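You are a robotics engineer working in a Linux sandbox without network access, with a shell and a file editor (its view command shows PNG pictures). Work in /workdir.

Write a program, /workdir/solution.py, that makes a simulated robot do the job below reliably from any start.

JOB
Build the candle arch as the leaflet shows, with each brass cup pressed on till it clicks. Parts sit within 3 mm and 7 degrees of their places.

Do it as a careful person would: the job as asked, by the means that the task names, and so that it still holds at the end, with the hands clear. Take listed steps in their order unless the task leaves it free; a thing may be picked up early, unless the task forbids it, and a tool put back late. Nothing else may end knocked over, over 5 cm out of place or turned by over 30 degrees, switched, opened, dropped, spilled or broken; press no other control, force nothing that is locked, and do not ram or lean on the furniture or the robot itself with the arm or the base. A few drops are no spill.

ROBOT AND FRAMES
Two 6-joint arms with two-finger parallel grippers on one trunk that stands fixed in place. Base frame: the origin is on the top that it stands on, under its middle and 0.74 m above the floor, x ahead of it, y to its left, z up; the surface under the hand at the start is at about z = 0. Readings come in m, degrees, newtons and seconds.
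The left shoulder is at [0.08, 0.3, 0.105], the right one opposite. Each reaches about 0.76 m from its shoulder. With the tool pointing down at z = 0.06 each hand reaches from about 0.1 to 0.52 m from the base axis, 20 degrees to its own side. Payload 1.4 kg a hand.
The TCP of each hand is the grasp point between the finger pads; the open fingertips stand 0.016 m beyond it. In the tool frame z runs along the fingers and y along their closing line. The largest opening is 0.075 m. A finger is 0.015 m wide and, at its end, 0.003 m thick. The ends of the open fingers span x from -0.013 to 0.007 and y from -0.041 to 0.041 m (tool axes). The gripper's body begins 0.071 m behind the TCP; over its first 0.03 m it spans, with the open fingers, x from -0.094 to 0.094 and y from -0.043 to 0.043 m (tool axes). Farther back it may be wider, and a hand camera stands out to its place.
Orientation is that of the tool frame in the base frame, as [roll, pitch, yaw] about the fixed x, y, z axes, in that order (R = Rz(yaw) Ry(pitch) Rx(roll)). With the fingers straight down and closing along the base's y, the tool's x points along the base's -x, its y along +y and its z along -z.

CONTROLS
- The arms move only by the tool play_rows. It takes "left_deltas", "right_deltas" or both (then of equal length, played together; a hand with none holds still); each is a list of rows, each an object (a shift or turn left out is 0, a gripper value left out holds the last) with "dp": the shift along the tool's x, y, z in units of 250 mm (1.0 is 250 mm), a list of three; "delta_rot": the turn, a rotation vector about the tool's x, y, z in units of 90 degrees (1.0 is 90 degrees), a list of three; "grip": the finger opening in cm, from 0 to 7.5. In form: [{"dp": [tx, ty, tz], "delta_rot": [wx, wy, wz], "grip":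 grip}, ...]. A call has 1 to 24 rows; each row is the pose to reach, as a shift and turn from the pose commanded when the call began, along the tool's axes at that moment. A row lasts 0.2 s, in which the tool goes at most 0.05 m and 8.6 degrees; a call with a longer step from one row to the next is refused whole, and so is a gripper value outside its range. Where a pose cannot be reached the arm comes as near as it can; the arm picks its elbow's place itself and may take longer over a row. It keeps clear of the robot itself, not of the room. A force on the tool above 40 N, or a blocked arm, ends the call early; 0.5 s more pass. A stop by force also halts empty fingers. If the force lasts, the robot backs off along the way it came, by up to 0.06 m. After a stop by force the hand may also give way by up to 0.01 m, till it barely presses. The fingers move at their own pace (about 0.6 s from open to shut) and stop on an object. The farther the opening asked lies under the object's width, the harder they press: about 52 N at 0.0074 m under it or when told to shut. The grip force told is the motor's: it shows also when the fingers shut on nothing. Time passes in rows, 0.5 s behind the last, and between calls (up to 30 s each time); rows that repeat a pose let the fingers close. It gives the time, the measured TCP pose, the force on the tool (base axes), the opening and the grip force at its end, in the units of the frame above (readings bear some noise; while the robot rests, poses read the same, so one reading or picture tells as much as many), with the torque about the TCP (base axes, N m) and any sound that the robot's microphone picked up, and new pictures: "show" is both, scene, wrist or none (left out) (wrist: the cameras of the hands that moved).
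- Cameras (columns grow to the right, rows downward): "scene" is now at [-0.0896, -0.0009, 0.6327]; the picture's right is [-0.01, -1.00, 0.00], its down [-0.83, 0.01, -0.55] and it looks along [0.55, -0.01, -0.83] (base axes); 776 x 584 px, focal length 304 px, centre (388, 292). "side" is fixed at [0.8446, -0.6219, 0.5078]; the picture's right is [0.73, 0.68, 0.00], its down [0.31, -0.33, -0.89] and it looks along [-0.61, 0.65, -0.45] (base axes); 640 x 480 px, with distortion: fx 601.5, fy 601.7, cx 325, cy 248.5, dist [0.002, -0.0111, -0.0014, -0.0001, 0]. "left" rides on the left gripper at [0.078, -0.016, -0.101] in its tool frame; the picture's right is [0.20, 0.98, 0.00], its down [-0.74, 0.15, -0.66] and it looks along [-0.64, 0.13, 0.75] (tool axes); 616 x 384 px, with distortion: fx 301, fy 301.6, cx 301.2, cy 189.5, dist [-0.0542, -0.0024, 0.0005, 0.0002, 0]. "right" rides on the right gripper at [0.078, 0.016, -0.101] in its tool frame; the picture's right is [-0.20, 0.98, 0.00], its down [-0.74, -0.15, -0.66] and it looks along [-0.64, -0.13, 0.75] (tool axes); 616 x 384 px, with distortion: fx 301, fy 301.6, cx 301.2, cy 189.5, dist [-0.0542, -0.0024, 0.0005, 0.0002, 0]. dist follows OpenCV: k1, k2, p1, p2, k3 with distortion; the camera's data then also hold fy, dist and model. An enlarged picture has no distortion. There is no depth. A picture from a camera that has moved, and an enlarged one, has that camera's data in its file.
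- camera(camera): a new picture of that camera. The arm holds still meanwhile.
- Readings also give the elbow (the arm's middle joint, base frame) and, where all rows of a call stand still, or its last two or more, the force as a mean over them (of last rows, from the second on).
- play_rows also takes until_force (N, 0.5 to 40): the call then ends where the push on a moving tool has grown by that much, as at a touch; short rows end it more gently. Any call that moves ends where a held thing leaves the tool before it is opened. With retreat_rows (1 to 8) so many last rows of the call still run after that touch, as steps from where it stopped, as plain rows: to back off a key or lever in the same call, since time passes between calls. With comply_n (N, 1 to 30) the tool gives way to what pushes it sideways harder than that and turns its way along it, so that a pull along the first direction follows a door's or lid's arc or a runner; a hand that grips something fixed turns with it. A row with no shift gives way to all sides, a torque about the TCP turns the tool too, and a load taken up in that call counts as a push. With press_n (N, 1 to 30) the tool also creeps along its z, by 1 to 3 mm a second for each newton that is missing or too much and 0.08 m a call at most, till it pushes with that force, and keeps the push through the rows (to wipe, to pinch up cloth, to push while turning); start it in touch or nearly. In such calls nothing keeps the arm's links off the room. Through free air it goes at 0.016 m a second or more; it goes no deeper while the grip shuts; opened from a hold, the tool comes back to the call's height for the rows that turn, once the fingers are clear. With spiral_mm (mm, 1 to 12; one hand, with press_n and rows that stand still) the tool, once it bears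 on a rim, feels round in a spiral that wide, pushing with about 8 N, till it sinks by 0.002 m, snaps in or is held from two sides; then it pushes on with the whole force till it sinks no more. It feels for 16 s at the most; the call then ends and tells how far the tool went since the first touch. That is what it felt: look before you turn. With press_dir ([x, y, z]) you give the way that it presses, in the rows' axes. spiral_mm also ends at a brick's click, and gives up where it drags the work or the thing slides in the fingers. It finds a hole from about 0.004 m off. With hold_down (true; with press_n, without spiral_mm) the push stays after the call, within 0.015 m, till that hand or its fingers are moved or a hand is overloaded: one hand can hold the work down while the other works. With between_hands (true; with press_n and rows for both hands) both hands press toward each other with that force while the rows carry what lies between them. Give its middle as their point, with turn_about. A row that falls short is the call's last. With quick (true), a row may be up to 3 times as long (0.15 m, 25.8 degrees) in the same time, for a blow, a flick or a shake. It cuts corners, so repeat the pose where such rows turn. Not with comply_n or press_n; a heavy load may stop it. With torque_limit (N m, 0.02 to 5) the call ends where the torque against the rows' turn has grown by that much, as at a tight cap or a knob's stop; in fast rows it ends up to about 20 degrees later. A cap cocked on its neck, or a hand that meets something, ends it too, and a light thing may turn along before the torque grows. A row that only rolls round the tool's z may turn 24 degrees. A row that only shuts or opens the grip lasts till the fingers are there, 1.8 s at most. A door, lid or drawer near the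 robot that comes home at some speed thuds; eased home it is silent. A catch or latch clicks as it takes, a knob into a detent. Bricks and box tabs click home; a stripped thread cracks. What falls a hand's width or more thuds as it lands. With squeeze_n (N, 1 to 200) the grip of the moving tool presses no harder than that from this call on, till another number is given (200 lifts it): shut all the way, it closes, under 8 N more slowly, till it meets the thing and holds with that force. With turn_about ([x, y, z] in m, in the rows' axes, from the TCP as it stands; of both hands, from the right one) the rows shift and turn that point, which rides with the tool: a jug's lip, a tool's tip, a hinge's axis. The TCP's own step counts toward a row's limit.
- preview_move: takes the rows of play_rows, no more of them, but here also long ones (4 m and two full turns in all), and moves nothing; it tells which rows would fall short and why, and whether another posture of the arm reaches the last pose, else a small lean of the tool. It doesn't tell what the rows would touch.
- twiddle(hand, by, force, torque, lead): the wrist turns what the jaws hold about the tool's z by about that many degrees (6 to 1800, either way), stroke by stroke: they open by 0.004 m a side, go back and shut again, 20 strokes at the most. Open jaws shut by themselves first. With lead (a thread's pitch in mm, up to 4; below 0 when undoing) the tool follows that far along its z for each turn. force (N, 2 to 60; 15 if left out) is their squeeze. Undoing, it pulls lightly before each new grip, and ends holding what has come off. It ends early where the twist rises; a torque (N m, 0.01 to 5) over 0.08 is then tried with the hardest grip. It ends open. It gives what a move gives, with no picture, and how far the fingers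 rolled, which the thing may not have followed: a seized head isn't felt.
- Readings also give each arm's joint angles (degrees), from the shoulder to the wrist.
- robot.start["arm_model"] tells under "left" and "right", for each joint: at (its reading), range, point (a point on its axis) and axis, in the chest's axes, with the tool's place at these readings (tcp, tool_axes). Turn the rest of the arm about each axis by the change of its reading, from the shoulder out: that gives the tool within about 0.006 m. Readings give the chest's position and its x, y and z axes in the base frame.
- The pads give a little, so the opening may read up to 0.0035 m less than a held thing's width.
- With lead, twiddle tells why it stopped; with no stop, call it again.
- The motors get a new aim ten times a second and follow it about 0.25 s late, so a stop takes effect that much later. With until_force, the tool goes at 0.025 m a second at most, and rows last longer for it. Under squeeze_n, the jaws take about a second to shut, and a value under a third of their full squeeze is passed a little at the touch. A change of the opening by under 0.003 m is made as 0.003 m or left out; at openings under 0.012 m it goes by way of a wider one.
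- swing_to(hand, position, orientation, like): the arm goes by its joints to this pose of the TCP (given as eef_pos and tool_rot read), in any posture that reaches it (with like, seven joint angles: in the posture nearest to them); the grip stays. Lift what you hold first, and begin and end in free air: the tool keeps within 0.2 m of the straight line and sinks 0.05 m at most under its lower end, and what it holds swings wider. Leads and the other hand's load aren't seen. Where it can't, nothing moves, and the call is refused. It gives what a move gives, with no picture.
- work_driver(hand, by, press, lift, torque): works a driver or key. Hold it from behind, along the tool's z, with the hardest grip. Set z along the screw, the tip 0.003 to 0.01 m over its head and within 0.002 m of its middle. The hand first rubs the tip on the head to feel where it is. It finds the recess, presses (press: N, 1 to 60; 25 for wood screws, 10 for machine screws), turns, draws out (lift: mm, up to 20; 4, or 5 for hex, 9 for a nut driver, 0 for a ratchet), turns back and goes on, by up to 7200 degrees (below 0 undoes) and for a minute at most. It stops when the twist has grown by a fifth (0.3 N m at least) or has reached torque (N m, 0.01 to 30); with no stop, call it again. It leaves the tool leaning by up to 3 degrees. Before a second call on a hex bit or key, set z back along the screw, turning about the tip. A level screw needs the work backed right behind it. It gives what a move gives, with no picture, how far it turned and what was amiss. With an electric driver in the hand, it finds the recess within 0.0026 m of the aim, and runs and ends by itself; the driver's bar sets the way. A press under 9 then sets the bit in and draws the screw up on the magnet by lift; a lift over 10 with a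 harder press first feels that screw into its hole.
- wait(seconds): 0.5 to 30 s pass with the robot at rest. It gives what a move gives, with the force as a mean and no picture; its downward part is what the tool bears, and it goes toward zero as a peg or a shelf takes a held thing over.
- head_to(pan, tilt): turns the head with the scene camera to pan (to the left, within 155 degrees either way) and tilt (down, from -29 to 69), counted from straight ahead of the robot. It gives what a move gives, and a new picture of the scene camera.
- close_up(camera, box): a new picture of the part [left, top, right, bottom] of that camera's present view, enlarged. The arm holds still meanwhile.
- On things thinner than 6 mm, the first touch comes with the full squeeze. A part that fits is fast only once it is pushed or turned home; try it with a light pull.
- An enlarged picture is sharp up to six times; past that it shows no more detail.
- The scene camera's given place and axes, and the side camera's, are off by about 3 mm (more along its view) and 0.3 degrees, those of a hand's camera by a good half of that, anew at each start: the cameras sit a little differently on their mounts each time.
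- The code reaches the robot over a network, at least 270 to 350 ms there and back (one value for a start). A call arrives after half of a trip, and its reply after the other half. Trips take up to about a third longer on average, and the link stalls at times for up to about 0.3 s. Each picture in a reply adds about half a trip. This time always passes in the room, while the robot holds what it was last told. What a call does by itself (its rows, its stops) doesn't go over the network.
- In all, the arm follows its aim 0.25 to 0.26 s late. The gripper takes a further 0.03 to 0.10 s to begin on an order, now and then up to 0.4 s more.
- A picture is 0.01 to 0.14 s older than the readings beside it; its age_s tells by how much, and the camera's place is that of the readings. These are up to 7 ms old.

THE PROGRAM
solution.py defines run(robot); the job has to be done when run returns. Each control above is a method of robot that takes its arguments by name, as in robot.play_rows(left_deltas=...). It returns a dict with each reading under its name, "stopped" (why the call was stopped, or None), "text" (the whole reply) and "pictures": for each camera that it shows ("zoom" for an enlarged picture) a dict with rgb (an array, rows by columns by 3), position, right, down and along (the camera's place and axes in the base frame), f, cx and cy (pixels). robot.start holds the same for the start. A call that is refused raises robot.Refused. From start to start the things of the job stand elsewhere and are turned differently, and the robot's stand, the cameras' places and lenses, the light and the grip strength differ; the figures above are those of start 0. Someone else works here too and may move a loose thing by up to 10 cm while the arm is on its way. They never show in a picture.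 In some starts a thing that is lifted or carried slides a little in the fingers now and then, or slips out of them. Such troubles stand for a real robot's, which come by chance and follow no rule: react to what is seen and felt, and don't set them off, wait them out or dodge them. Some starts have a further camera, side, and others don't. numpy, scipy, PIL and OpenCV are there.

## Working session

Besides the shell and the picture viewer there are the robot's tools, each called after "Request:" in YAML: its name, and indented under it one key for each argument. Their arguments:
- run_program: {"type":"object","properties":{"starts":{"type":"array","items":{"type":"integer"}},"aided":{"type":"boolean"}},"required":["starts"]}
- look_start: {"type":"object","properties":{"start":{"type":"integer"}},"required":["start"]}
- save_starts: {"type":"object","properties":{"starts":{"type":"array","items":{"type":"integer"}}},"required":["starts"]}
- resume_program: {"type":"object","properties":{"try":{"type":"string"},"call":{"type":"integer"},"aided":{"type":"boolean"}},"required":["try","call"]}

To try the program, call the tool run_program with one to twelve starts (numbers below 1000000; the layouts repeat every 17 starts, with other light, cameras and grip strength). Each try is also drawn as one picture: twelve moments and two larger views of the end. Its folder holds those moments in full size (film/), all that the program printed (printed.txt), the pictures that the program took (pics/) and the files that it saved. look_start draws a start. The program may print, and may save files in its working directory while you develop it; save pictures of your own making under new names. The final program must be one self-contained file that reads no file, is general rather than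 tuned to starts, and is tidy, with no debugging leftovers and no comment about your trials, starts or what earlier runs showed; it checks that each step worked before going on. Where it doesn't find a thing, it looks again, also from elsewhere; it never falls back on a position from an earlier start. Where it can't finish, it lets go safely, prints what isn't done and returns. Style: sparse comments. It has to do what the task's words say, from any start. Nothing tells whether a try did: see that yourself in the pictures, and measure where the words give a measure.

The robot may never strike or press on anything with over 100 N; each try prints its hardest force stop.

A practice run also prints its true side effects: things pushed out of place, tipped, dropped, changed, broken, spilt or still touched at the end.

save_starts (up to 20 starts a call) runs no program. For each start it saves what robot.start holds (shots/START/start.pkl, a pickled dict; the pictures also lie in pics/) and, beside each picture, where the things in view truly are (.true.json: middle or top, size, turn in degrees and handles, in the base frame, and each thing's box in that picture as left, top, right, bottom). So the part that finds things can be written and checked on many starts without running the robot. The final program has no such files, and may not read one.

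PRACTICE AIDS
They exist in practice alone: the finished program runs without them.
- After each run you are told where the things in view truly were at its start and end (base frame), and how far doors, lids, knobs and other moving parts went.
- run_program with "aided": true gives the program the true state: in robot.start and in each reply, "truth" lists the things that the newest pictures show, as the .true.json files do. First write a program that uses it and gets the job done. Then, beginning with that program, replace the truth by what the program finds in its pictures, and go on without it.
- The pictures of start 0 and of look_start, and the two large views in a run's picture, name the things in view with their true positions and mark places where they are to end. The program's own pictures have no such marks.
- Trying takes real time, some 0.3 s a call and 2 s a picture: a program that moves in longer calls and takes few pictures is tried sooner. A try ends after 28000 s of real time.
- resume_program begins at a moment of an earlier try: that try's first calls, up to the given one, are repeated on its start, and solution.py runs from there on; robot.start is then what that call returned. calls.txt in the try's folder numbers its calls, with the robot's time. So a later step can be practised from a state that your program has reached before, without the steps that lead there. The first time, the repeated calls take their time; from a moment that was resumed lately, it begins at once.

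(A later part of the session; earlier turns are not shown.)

```bash
cd /workdir; grep -v "     fit \|fixture\|review" runs/021_start139/dbg.txt | awk '{n=substr($1,2)+0; if (n>=37 && n<=345) print}' | cut -c1-210
```

```text
c37 calibrate right 7 [0.4 1.6 0.5 0.6 0.8 0.6 1.1] [ 0.   0.5  0.1 -1.9 -0.  -1.8] [-6.9  0.3 -0.8]
c37 stock [0.74 0.71 0.86 0.91 0.83 0.83 0.85 0.82 0.75]
c37    BEST cup [ 311.9 -153.1   17.1] 28 [(0.66, 135.3, 28), (0.43, 56.7, 0), (0.4, 36.4, 58), (0.33, 11.1, 179)] 6
c37    BEST cup [ 235.7 -191.8   21.4] 1 [(0.73, 225.0, 1), (0.45, 69.1, 180), (0.43, 46.1, 33), (0.33, 13.3, 48)] 6
c37    BEST cup [ 358.5 -361.9   22.2] 1 [(0.75, 192.9, 1), (0.54, 60.5, 179), (0.61, 51.7, 16), (0.58, 46.1, 22)] 6
c37    BEST cup [ 142.5 -240.4   13.7] 1 [(0.68, 170.8, 1), (0.54, 89.7, 11), (0.48, 63.7, 180), (0.48, 52.9, 25)] 6
c37    BEST cup [ 213.3 -357.8   13.6] 1 [(0.72, 133.9, 1), (0.53, 44.1, 28), (0.42, 33.1, 180), (0.35, 15.4, 113)] 6
c37    BEST medium column [246.6 214.3  38.6] 0 [(0.85, 192.1, 0), (0.85, 164.2, 0), (0.29, 20.4, 153), (0.28, 14.7, 29)] 8
c37    BEST short column [387.2 345.6  34.9] 0 [(0.91, 153.4, 0), (0.89, 127.2, 0), (0.34, 28.3, 37), (0.35, 25.9, 38)] 6
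c37    BEST tall column [301.2 433.7  55.2] 146 [(0.37, 39.5, 146), (0.39, 38.2, 148), (0.38, 36.3, 148), (0.36, 32.3, 147)] 28
c37    BEST medium column [423.6 444.7  47.2] 0 [(0.85, 147.1, 0), (0.33, 20.2, 148), (0.34, 14.4, 31), (0.3, 14.4, 144)] 9
c37    BEST short column [313.3 446.8  34.8] 1 [(0.83, 140.2, 1), (0.42, 41.8, 144), (0.36, 29.1, 61), (0.28, 12.9, 126)] 9
c37 search: missing [] looks at [[312.0, -153.0, 17.0], [301.0, 434.0, 55.0]]
c47    BEST cup [ 311.9 -153.    17.1] 28 [(0.68, 164.8, 28), (0.49, 93.8, 47), (0.45, 76.5, 1), (0.52, 61.7, 30)] 6
c47    BEST short column [313.3 446.8  34.8] 1 [(0.85, 184.4, 1), (0.43, 59.8, 144), (0.42, 56.9, 144), (0.39, 48.5, 150)] 11
c47 search: missing [] looks at []
c47 plan star left 48 cost 1.4 direct
c50   near 0.46 [ 0.  -0.8 -0.5 -0.7 -0.7 -0. ] far 0.6 [-0.5 -3.8  0.5 -3.3  0.5  3. ]
c50     [fit c50] true-est [-0.6 -1.6 -0.1] tilt 0 est 4
c50 seize star [270.4 344.6  39.1] moved [-1.8 -0.1  0.1] share [0.75, 0.4] q [ 16. -13.  30.  69.   7. -75.] open 12.0
c54   gap 10.6 miss [ 0.1 -0.8  0.4] force [-1.1 -0.9  0.1]
c58   near 0.72 [ 0.1  0.2  0.3  0.3  1.3 -0. ] far 0.72 [-0.2  0.2  0.8  0.3  1.3  0.1]
c58     [fit c58] true-est [-1.2  0.3  1.4] tilt 1 est 1
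c58 aim star share [[0.69, 0.0], [0.97, 0.98], [0.97, 0.98]] hold [0.1 0.2 0.3 0.3 1.2 0. ] foot [-0.3 -0.1] at [-1.7  0.2 42.6] q [-45.  16.   0.  66.   4. -44.]
c61   near 0.71 [ 0.1  0.  -0.1  0.1  0.1 -0. ] far 0.57 [  0.2  -0.2 -11.4   0.5 -12.6   0.3]
c61     [fit c61] true-est [-1.7 -0.3  1.3] tilt 0 est 1
c61 aim star share [[0.71, 0.0], [0.96, 0.98], [0.96, 0.98]] hold [ 0.   0.  -0.   0.1  0.  -0. ] foot [-0.5 -0.1] at [ 0.6 -1.5 23.7] q [-46.  16.   5.  61.   5. -45.]
c65   above [-0.1  0.3 19.2] [-0.3  1.9 -0.8]
c66   entered [-0.5 -0.1 10. ] [0.  1.2 1.2]
c67   down [-0.6 -0.4 -0. ] [0.4 1.  1.4]
c72   near 0.93 [0.6 0.2 0.4 0.6 0.8 0.6] far 0.94 [ 1.6  0.2 -0.4  0.5  0.1  0.5]
c72     [fit c72] true-est [-1.  -0.2  1.7] tilt 0 est 1
c72   left [0.92, 0.4] 0.0 [0.6 0.1 0.3 0.5 0.6 0.6] foot [-0.2 -0.3]
c72 plan heart left 48 cost 1.3 direct
c75   near 0.78 [-0.2  0.3 -0.1  0.4 -0.1 -0.1] far 0.78 [-0.3  0.3 -0.1  0.5 -0.1 -0.1]
c75     [fit c75] true-est [-1.4  2.6 -0. ] tilt 0 est 0
c75 seize heart [270.6 424.9  34. ] moved [-1.9  0.7  0. ] share [0.7, 0.83] q [ 34.  -7.  26.  64.   7. -57.] open 12.0
c80   gap 10.6 miss [ 0.6  0.9 -0.1] force [-0.5 -0.7 -0.6]
c84   near 0.88 [ 0.3  0.2  0.4  0.1  0.2 -0.1] far 0.88 [ 0.3  0.2  0.4  0.1  0.2 -0.1]
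c84     [fit c84] true-est [-0.4 -0.1  0.2] tilt 0 est 0
c84 aim heart share [[0.88, 0.0], [0.96, 0.97], [0.96, 0.97]] hold [ 0.3  0.2  0.4  0.1  0.1 -0.1] foot [0.5 0.3] at [ 1.5  1.2 45.8] q [-37.  32. -23.  72.   3. -36.]
c87   near 0.85 [ 0.2  0.  -0.1 -0.   0.3 -0.1] far 0.85 [ 0.3  0.1 -0.2 -0.1  0.3 -0.1]
c87     [fit c87] true-est [-0.4  0.   0.4] tilt 0 est 0
c87 aim heart share [[0.85, 0.0], [0.92, 0.97], [0.92, 0.97]] hold [ 0.2  0.  -0.1 -0.1  0.2 -0.1] foot [0.4 0.4] at [-0.5  0.1 23.6] q [-37.  32. -18.  67.   4. -37.]
c88   above [ 0.4 -0.1 18.5] [ 1.1 -0.5  0.4]
c89   entered [0.9 0.2 8.7] [-0.4 -0.9 -0.7]
c90   down [0.8 0.3 1.5] [-1.6  2.3 -0.4]
c95   near 0.75 [ 0.3  0.8 -0.   0.7 -0.1  0.3] far 0.91 [-0.8  4.2 -1.3  4.4  5.6  1.1]
c95     [fit c95] true-est [-2.  -2.9  3.4] tilt 0 est 7
c95   left [0.9, 0.0] 0.0 [-0.5  3.9 -1.2  4.4  4.9  1.1] foot [-0.5 -0.7]
c95 Trying again, since the heart does not sit right.
c103    BEST heart [ 237.2 -187.2   32.6] 34 [(0.39, 14.8, 34), (0.37, 13.8, 37), (0.37, 11.8, 36), (0.37, 11.4, 37)] 26
c103    BEST heart [ 236.6 -186.7   31.5] 29 [(0.39, 12.0, 29), (0.35, 8.2, 33), (0.35, 6.2, 31), (0.33, 5.0, 30)] 26
c103    BEST heart [ 324.4 -240.8   29.9] 36 [(0.22, -8.6, 36), (0.18, -21.9, 0), (0.01, -24.6, 103), (0.04, -45.6, 90)] 4
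c103    BEST heart [ 326.7 -235.8   34. ] 0 [(0.2, -18.4, 0), (0.11, -33.0, 29), (0.12, -35.5, 109), (0.06, -41.8, 90)] 4
c103 search: missing ['heart'] looks at [[237.0, -187.0, 33.0], [324.0, -241.0, 30.0]]
c111    BEST heart [ 335.3 -246.1   27.3] 109 [(0.09, -21.0, 109), (0.14, -57.6, 0), (0.1, -62.5, 38), (0.05, -90.8, 90)] 4
c111    BEST heart [ 266.8 -290.6   27.7] 112 [(0.09, -10.0, 112), (0.09, -11.2, 26), (0.18, -27.1, 0), (0.02, -54.9, 90)] 4
c111    BEST heart [ 408.6 -190.2   44. ] 14 [(0.56, 44.7, 14), (0.49, 43.2, 21), (0.51, 41.5, 18), (0.55, 41.4, 28)] 25
c111 search: missing [] looks at [[267.0, -291.0, 28.0], [409.0, -190.0, 44.0]]
c119    BEST heart [ 330.2 -244.    32.2] 18 [(0.16, -42.6, 18), (0.05, -68.2, 104), (0.11, -70.8, 0), (0.05, -90.5, 90)] 4
c119    BEST heart [ 348.5 -358.6   14.9] 102 [(0.22, -0.8, 102), (0.27, -1.3, 45), (0.21, -1.4, 96), (0.26, -1.6, 97)] 12
c119    BEST heart [ 419.6 -189.1   33.2] 18 [(0.68, 37.8, 18)] 1
c119 search: missing [] looks at [[349.0, -359.0, 15.0]]
c123 search: missing [] looks at []
c123 plan heart left 55 cost 4.3 direct
c128   near 0.91 [-0.1 -0.8 -0.5 -0.1 -0.  -0.4] far 0.89 [-1.2 -0.8 -0.9 -0.3  1.1 -0.1]
c128     [fit c128] true-est [-1.9 -1.   0.3] tilt 0 est 0
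c128 seize heart [269.8 264.1  33.7] moved [-0.2 -0.  -0.3] share [0.89, 0.9] q [ 11. -13.  34.  74. -30. 101.] open 12.0
c132   gap 10.6 miss [ 0.1  1.  -0.1] force [0.4 0.1 0. ]
c137   near 0.59 [ 0.3  0.2  1.3  0.2  0.9 -0.1] far 0.27 [  2.3  -2.4 -20.3  -2.1 -15.9  -0.2]
c137     [fit c137] true-est [-1.6 -0.4  0.7] tilt 1 est 1
c137 aim heart share [[0.59, 0.38], [0.5, 0.85], [0.5, 0.85]] hold [ 0.3  0.2  1.3  0.2  0.7 -0.1] foot [ 0.8 -1.7] at [ 4.6 -4.6 53.3] q [-44.  13.   5.  47.  19. -39.]
c141 Trying again, since the left hand does not get to its place.
c148 plan heart left 0 cost 0.1 relay
c152   near 0.27 [-1.5  1.5 -0.7  0.7  1.1  0.1] far 0.59 [-8.6  1.  16.   0.7 10.5 -0.1]
c152     [fit c152] true-est [-3.2 -0.2 -0.4] tilt 67 est 17
c154 put down [ 2.4  0.8  1.9  0.4 -0.1 -0. ] [ 150. -160.    0.] 0 [-1.5  0.7  1.7]
c159   near 0.34 [-0.3 -0.5  1.9  0.1 -1.9 -0.8] far 0.35 [  6.1  -3.2  -9.9  10.  -10.1  -5.5]
c159     [fit c159] true-est [ -4.    2.  -11.1] tilt 71 est 1
c159   left [0.4, 0.15] 0.0 [-0.4 -0.3  0.1  0.8 -0.6 -0.3] foot [0. 0.]
c159     travel left 30 [ 5. 40.] 5.0 7.2
c165    BEST heart [ 149.7 -155.8   21.2] 90 [(0.71, 77.0, 90), (0.72, 59.8, 41), (0.52, 29.5, 21), (0.42, 21.2, 0)] 4
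c165 search: missing [] looks at [[150.0, -156.0, 21.0]]
c165    BEST heart [ 151.4 -156.8   14.8] 71 [(0.95, 105.1, 71), (0.7, 76.6, 90), (0.59, 35.6, 20), (0.41, 19.1, 0)] 4
c165 search: missing [] looks at []
c165 plan heart left 153 cost 16.8 direct
c169   near 0.28 [ 0.4  0.   0.   0.   0.1 -0.1] far 0.31 [-11.5  -0.4   0.6   4.   -3.8  -8.8]
c169     [fit c169] 
c169 seize heart [ 420.2 -189.3   33.3] moved [ 0.6 -0.2  0.1] share [0.11, 0.77] q [-49.  41. -27.  38. -25.  57.] open 12.0
c174   gap 18.8 miss [ 1.  -0.4  0.1] force [2.  1.1 6.4]
c174 Trying again, since the fingers missed the heart.
c177     travel left 12 [-1. 40.] -1.0 6.0
c186    BEST heart [ 244.2 -192.2   21.6] 99 [(0.43, 11.2, 99), (0.38, 7.7, 90), (0.36, 5.1, 93), (0.35, 4.6, 80)] 25
c186    BEST heart [ 243.4 -424.3   33.9] 18 [(0.2, -8.8, 18), (0.18, -13.3, 39), (0.09, -21.0, 90), (0.11, -24.1, 0)] 4
c186    BEST heart [ 278.5 -413.8   38.4] 34 [(0.1, -29.6, 34)] 1
c186    BEST heart [ 250.2 -274.7   30.1] 11 [(0.12, -13.5, 11), (0.09, -30.1, 109), (0.11, -33.5, 0), (0.04, -40.4, 90)] 4
c186 search: missing ['heart'] looks at [[244.0, -192.0, 22.0], [243.0, -424.0, 34.0], [279.0, -414.0, 38.0], [250.0, -275.0, 30.0]]
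c202    BEST heart [ 235.1 -185.1   24.2] 46 [(0.31, 1.5, 46), (0.35, 0.1, 90), (0.32, 0.1, 85), (0.35, 0.1, 121)] 26
c202    BEST heart [ 258.8 -408.7   34.2] 2 [(0.21, -30.9, 2), (0.09, -38.8, 48)] 2
c202    BEST heart [ 351.8 -363.2   25.2] 101 [(0.25, -4.0, 101), (0.27, -4.5, 106), (0.24, -13.5, 87), (0.23, -16.6, 90)] 5
c202    BEST heart [ 258.7 -291.    27. ] 25 [(0.1, -14.2, 25), (0.16, -18.0, 33), (0.02, -77.9, 0), (0.04, -82.1, 90)] 4
c202 search: missing ['heart'] looks at [[352.0, -363.0, 25.0]]
c206    BEST heart [ 230.9 -186.8   27.1] 32 [(0.35, 12.9, 32), (0.33, 9.4, 35), (0.33, 9.3, 34), (0.31, 3.5, 23)] 26
c206    BEST heart [ 352.3 -358.9   19.6] 55 [(0.23, -2.2, 55), (0.24, -11.6, 48)] 2
c206    BEST heart [ 300.4 -333.7   38.3] 40 [(0.06, -50.5, 40), (0.06, -51.6, 0), (0.05, -56.0, 105), (0.07, -73.7, 90)] 4
c206    BEST heart [ 230.6 -318.2   17.1] 47 [(0.13, -11.3, 47), (0.11, -42.1, 100), (0.09, -56.0, 0), (0.1, -66.0, 90)] 4
c206 search: missing ['heart'] looks at [[300.0, -334.0, 38.0], [231.0, -318.0, 17.0]]
c210    BEST heart [ 247.8 -196.3   16. ] 66 [(0.13, -2.9, 66), (0.19, -11.7, 41)] 2
c210    BEST heart [ 347.7 -356.4   25.6] 39 [(0.23, -4.0, 39), (0.26, -5.0, 58), (0.24, -15.4, 0), (0.19, -42.0, 90)] 4
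c210    BEST heart [ 250.2 -340.    21.8] 101 [(0.09, -56.4, 101), (0.06, -66.6, 90)] 2
c210    BEST heart [ 566.4 -515.4   19. ] 58 [(0.39, 13.5, 58), (0.43, 12.8, 59), (0.38, 10.2, 57), (0.36, 8.5, 55)] 26
c210 search: missing ['heart'] looks at [[566.0, -515.0, 19.0]]
c214    BEST heart [ 239.2 -197.3   25.2] 42 [(0.17, -7.5, 42), (0.19, -24.1, 90)] 2
c214    BEST heart [ 356.9 -356.2   17.4] 66 [(0.24, -2.9, 66), (0.26, -4.7, 46)] 2
c214    BEST heart [ 228.9 -363.5   15.2] 109 [(0.14, -38.3, 109), (0.08, -83.1, 43)] 2
c214    BEST heart [ 507.5 -505.6   44.1] 18 [(0.46, 26.7, 18), (0.45, 25.8, 18), (0.44, 24.5, 18), (0.44, 24.4, 18)] 28
c214 search: missing [] looks at [[229.0, -363.0, 15.0], [508.0, -506.0, 44.0]]
c218    BEST heart [ 239.3 -195.4   21.1] 48 [(0.16, -2.5, 48), (0.2, -7.5, 88)] 2
c218    BEST heart [ 349.3 -360.5   21.3] 54 [(0.25, -3.2, 54), (0.24, -16.9, 1), (0.21, -24.8, 36)] 3
c218    BEST heart [ 507.1 -502.2   45.5] 20 [(0.42, 27.7, 20), (0.41, 24.7, 21), (0.4, 24.4, 20), (0.4, 24.0, 18)] 28
c218    BEST heart [ 229.3 -344.4   29. ] 48 [(0.17, -31.2, 48)] 1
c218 Trying again, since there is no way to bring a heart to its place.
c227    BEST heart [ 241.2 -181.6   19.5] 83 [(0.37, 14.3, 83), (0.39, 7.7, 61), (0.4, 5.4, 62), (0.41, 3.5, 64)] 25
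c227    BEST heart [ 374.1 -285.5   34. ] 0 [(0.15, -17.3, 0), (0.07, -28.9, 21), (0.08, -31.8, 30), (0.02, -54.7, 90)] 4
c227    BEST heart [ 441.8 -250.9   34. ] 0 [(0.86, 63.7, 0), (0.75, 35.0, 24)] 2
c227 search: missing [] looks at [[241.0, -182.0, 20.0], [374.0, -285.0, 34.0], [442.0, -251.0, 34.0]]
c239    BEST heart [ 246.9 -194.3   16. ] 77 [(0.23, -3.4, 77), (0.24, -20.9, 0)] 2
c239    BEST heart [ 590.8 -126.    20.2] 73 [(0.39, 23.1, 73), (0.39, 23.1, 73), (0.39, 22.1, 68), (0.38, 21.2, 67)] 28
c239    BEST heart [ 356.3 -363.1   23.4] 45 [(0.22, -5.5, 45)] 1
c239    BEST heart [ 250.5 -280.7   25.4] 36 [(0.12, -8.4, 36), (0.13, -35.3, 0), (0.15, -38.7, 35), (0.12, -46.5, 90)] 4
c239 search: missing ['heart'] looks at [[591.0, -126.0, 20.0], [356.0, -363.0, 23.0], [251.0, -281.0, 25.0]]
c250    BEST heart [ 238.6 -187.3   20.7] 49 [(0.15, -2.3, 49), (0.15, -18.7, 89), (0.2, -31.1, 1), (0.14, -31.2, 90)] 4
c250    BEST heart [ 597.6 -125.    23.8] 52 [(0.38, 21.7, 52), (0.37, 18.1, 54), (0.36, 17.4, 41), (0.36, 17.0, 70)] 28
c250    BEST heart [ 514.3 -506.2   48.2] 40 [(0.52, 24.7, 40), (0.5, 18.7, 38), (0.52, 18.6, 36), (0.49, 15.5, 24)] 28
c250 search: missing [] looks at [[514.0, -506.0, 48.0]]
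c255    BEST heart [ 231.1 -194.3   25.2] 1 [(0.23, -22.3, 1), (0.13, -32.2, 90)] 2
c255    BEST heart [ 507.8 -476.6   43.3] 17 [(0.51, 35.0, 17), (0.5, 32.8, 17), (0.49, 28.8, 7), (0.48, 27.9, 8)] 27
c255 search: missing [] looks at [[508.0, -477.0, 43.0]]
c259    BEST heart [ 505.9 -484.7   51.2] 29 [(0.42, 27.2, 29), (0.42, 26.9, 33), (0.41, 25.6, 18), (0.4, 23.2, 33)] 28
c259    BEST heart [ 234.3 -201.3   14. ] 58 [(0.35, 3.0, 58), (0.31, 3.0, 119), (0.36, 2.0, 55), (0.31, 0.7, 57)] 26
c259    BEST heart [ 506.5 -490.6   46.3] 20 [(0.44, 32.1, 20), (0.43, 30.3, 19), (0.43, 29.4, 19), (0.43, 27.9, 18)] 27
c259    BEST heart [ 617.6 -128.9   19.4] 77 [(0.39, 21.4, 77), (0.37, 20.2, 72), (0.37, 19.9, 76), (0.36, 14.4, 62)] 28
c259 search: missing ['heart'] looks at [[150.0, -480.0, 15.0], [420.0, -480.0, 15.0], [150.0, -240.0, 15.0], [420.0, -240.0, 15.0], [150.0, 0.0, 15.0], [420.0, 0.0, 15.0], [150.0, 240.0, 15.0], [420.0, 240.0, 
c277    BEST heart [ 506.8 -480.3   45.8] 20 [(0.46, 36.0, 20), (0.45, 35.3, 20), (0.43, 29.9, 19), (0.43, 29.2, 20)] 27
c277 plan heart right 51 cost 19.5 direct
c278     travel right 4 [40. -3.] -3.0 5.7
c282   near 0.4 [-0.   2.9 -0.1 -1.2  0.3  0.2] far 0.39 [ 0.6  6.8 -1.1 -0.9 -0.6  1.2]
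c282     [fit c282] 
c282 seize heart [ 507.4 -478.3   45.8] moved [0.7 2.  0. ] share [0.42, 0.25] q [-26.  27. -12.  55.  -1.  66.] open 6.0
c286   gap 9.5 miss [ 0.4 -0.4 -0.1] force [ 3.3 -1.   5.9]
c287 Trying again, since the heart left the fingers.
c297    BEST heart [ 226.1 -191.7   23.4] 32 [(0.35, 10.6, 32), (0.37, 7.2, 23), (0.33, 6.3, 20), (0.33, 6.1, 26)] 25
c297    BEST heart [ 441.7 -250.9   34. ] 0 [(0.85, 61.3, 0)] 1
c297 search: missing [] looks at [[226.0, -192.0, 23.0], [442.0, -251.0, 34.0]]
c305    BEST heart [ 261.9 -416.9   31.3] 25 [(0.11, -51.9, 25), (0.09, -60.9, 90)] 2
c305    BEST heart [ 253.9 -284.9   27.8] 41 [(0.16, -28.9, 41), (0.06, -31.6, 36), (0.06, -62.1, 0), (0.04, -74.8, 90)] 4
c305    BEST heart [ 229.2 -193.    28. ] 32 [(0.34, 14.1, 32), (0.32, 7.0, 51), (0.31, 5.2, 25), (0.3, 1.8, 35)] 25
c305    BEST heart [ 352.8 -355.    36.8] 134 [(0.3, 2.2, 134), (0.32, 1.1, 141), (0.3, 0.5, 111), (0.31, 0.5, 132)] 26
c305 search: missing ['heart'] looks at [[262.0, -417.0, 31.0], [254.0, -285.0, 28.0], [353.0, -355.0, 37.0]]
c317    BEST heart [ 228.7 -188.8   25.2] 26 [(0.33, 9.0, 26), (0.33, 3.9, 25), (0.3, 1.6, 44), (0.3, 1.2, 36)] 27
c317    BEST heart [ 363.9 -356.4   13. ] 128 [(0.23, -0.3, 128), (0.25, -0.7, 95), (0.22, -0.8, 98), (0.2, -0.9, 103)] 20
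c317    BEST heart [ 230.7 -425.8   29.1] 11 [(0.08, -67.4, 11), (0.09, -68.1, 0), (0.11, -68.2, 90), (0.07, -69.3, 106)] 4
c317    BEST heart [ 274.6 -410.1   29.8] 90 [(0.24, -22.5, 90), (0.2, -35.1, 2), (0.14, -52.5, 76), (0.12, -65.3, 40)] 4
c317 search: missing ['heart'] looks at [[231.0, -426.0, 29.0]]
c321    BEST heart [ 229.3 -191.4   27.8] 43 [(0.32, 6.4, 43), (0.32, 4.7, 63), (0.32, 1.5, 33), (0.31, 1.1, 41)] 25
c321    BEST heart [ 358.1 -359.9   27.7] 34 [(0.23, -8.1, 34), (0.22, -14.9, 67), (0.19, -38.4, 90)] 3
c321    BEST heart [ 262.2 -413.9   25.9] 0 [(0.17, -18.5, 0), (0.07, -77.2, 41)] 2
c321    BEST heart [ 251.3 -293.2   17. ] 106 [(0.12, -26.7, 106), (0.1, -31.5, 31), (0.14, -56.4, 90), (0.04, -91.5, 0)] 4
c321 search: missing ['heart'] looks at [[150.0, -480.0, 15.0], [420.0, -480.0, 15.0], [150.0, -240.0, 15.0], [420.0, -240.0, 15.0], [150.0, 0.0, 15.0], [420.0, 0.0, 15.0], [150.0, 240.0, 15.0], [420.0, 240.0, 
c339    BEST heart [ 227.3 -186.    28.1] 53 [(0.32, 5.5, 53), (0.32, 4.0, 33), (0.32, 3.4, 50), (0.31, 3.2, 53)] 25
c339    BEST heart [ 366.1 -359.3   23.7] 152 [(0.31, 0.2, 152), (0.28, -0.2, 155), (0.27, -0.3, 143), (0.22, -0.3, 126)] 27
c339    BEST heart [ 255.7 -416.5   26. ] 0 [(0.14, -54.9, 0)] 1
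c339    BEST heart [ 503.5 -520.    50.3] 48 [(0.51, 34.2, 48), (0.49, 32.6, 47), (0.49, 30.7, 49), (0.47, 25.1, 52)] 27
c339 search: missing [] looks at [[503.0, -520.0, 50.0]]
c344    BEST heart [ 230.3 -193.8   17.3] 73 [(0.32, 6.6, 73), (0.31, 4.1, 40), (0.32, 3.2, 40), (0.31, 3.0, 56)] 25
c344    BEST heart [ 354.6 -355.5   22.6] 49 [(0.22, -4.5, 49), (0.22, -15.2, 108), (0.19, -40.6, 90)] 3
c344    BEST heart [ 499.  -563.6   43.6] 24 [(0.45, 27.6, 24), (0.41, 21.4, 23), (0.41, 20.6, 23), (0.39, 16.2, 37)] 27
c344    BEST heart [ 268.3 -418.4   25.9] 1 [(0.13, -60.3, 1)] 1
c344 Trying again, since there is no way to bring a heart to its place.
```

View /workdir/runs/021_start139/fit_c95.jpg

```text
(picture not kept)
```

```bash
cd /workdir; wc -l dev/src/*.py; free -m
```

```text
  130 dev/src/10_base.py
  187 dev/src/20_things.py
  154 dev/src/30_view.py
  107 dev/src/40_fit.py
  204 dev/src/50_arm.py
  248 dev/src/60_world.py
  139 dev/src/70_plan.py
  496 dev/src/80_job.py
 1665 total
               total        used        free      shared  buff/cache   available
Mem:            3984         335        2946          13         936        3649
Swap:              0           0           0
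```

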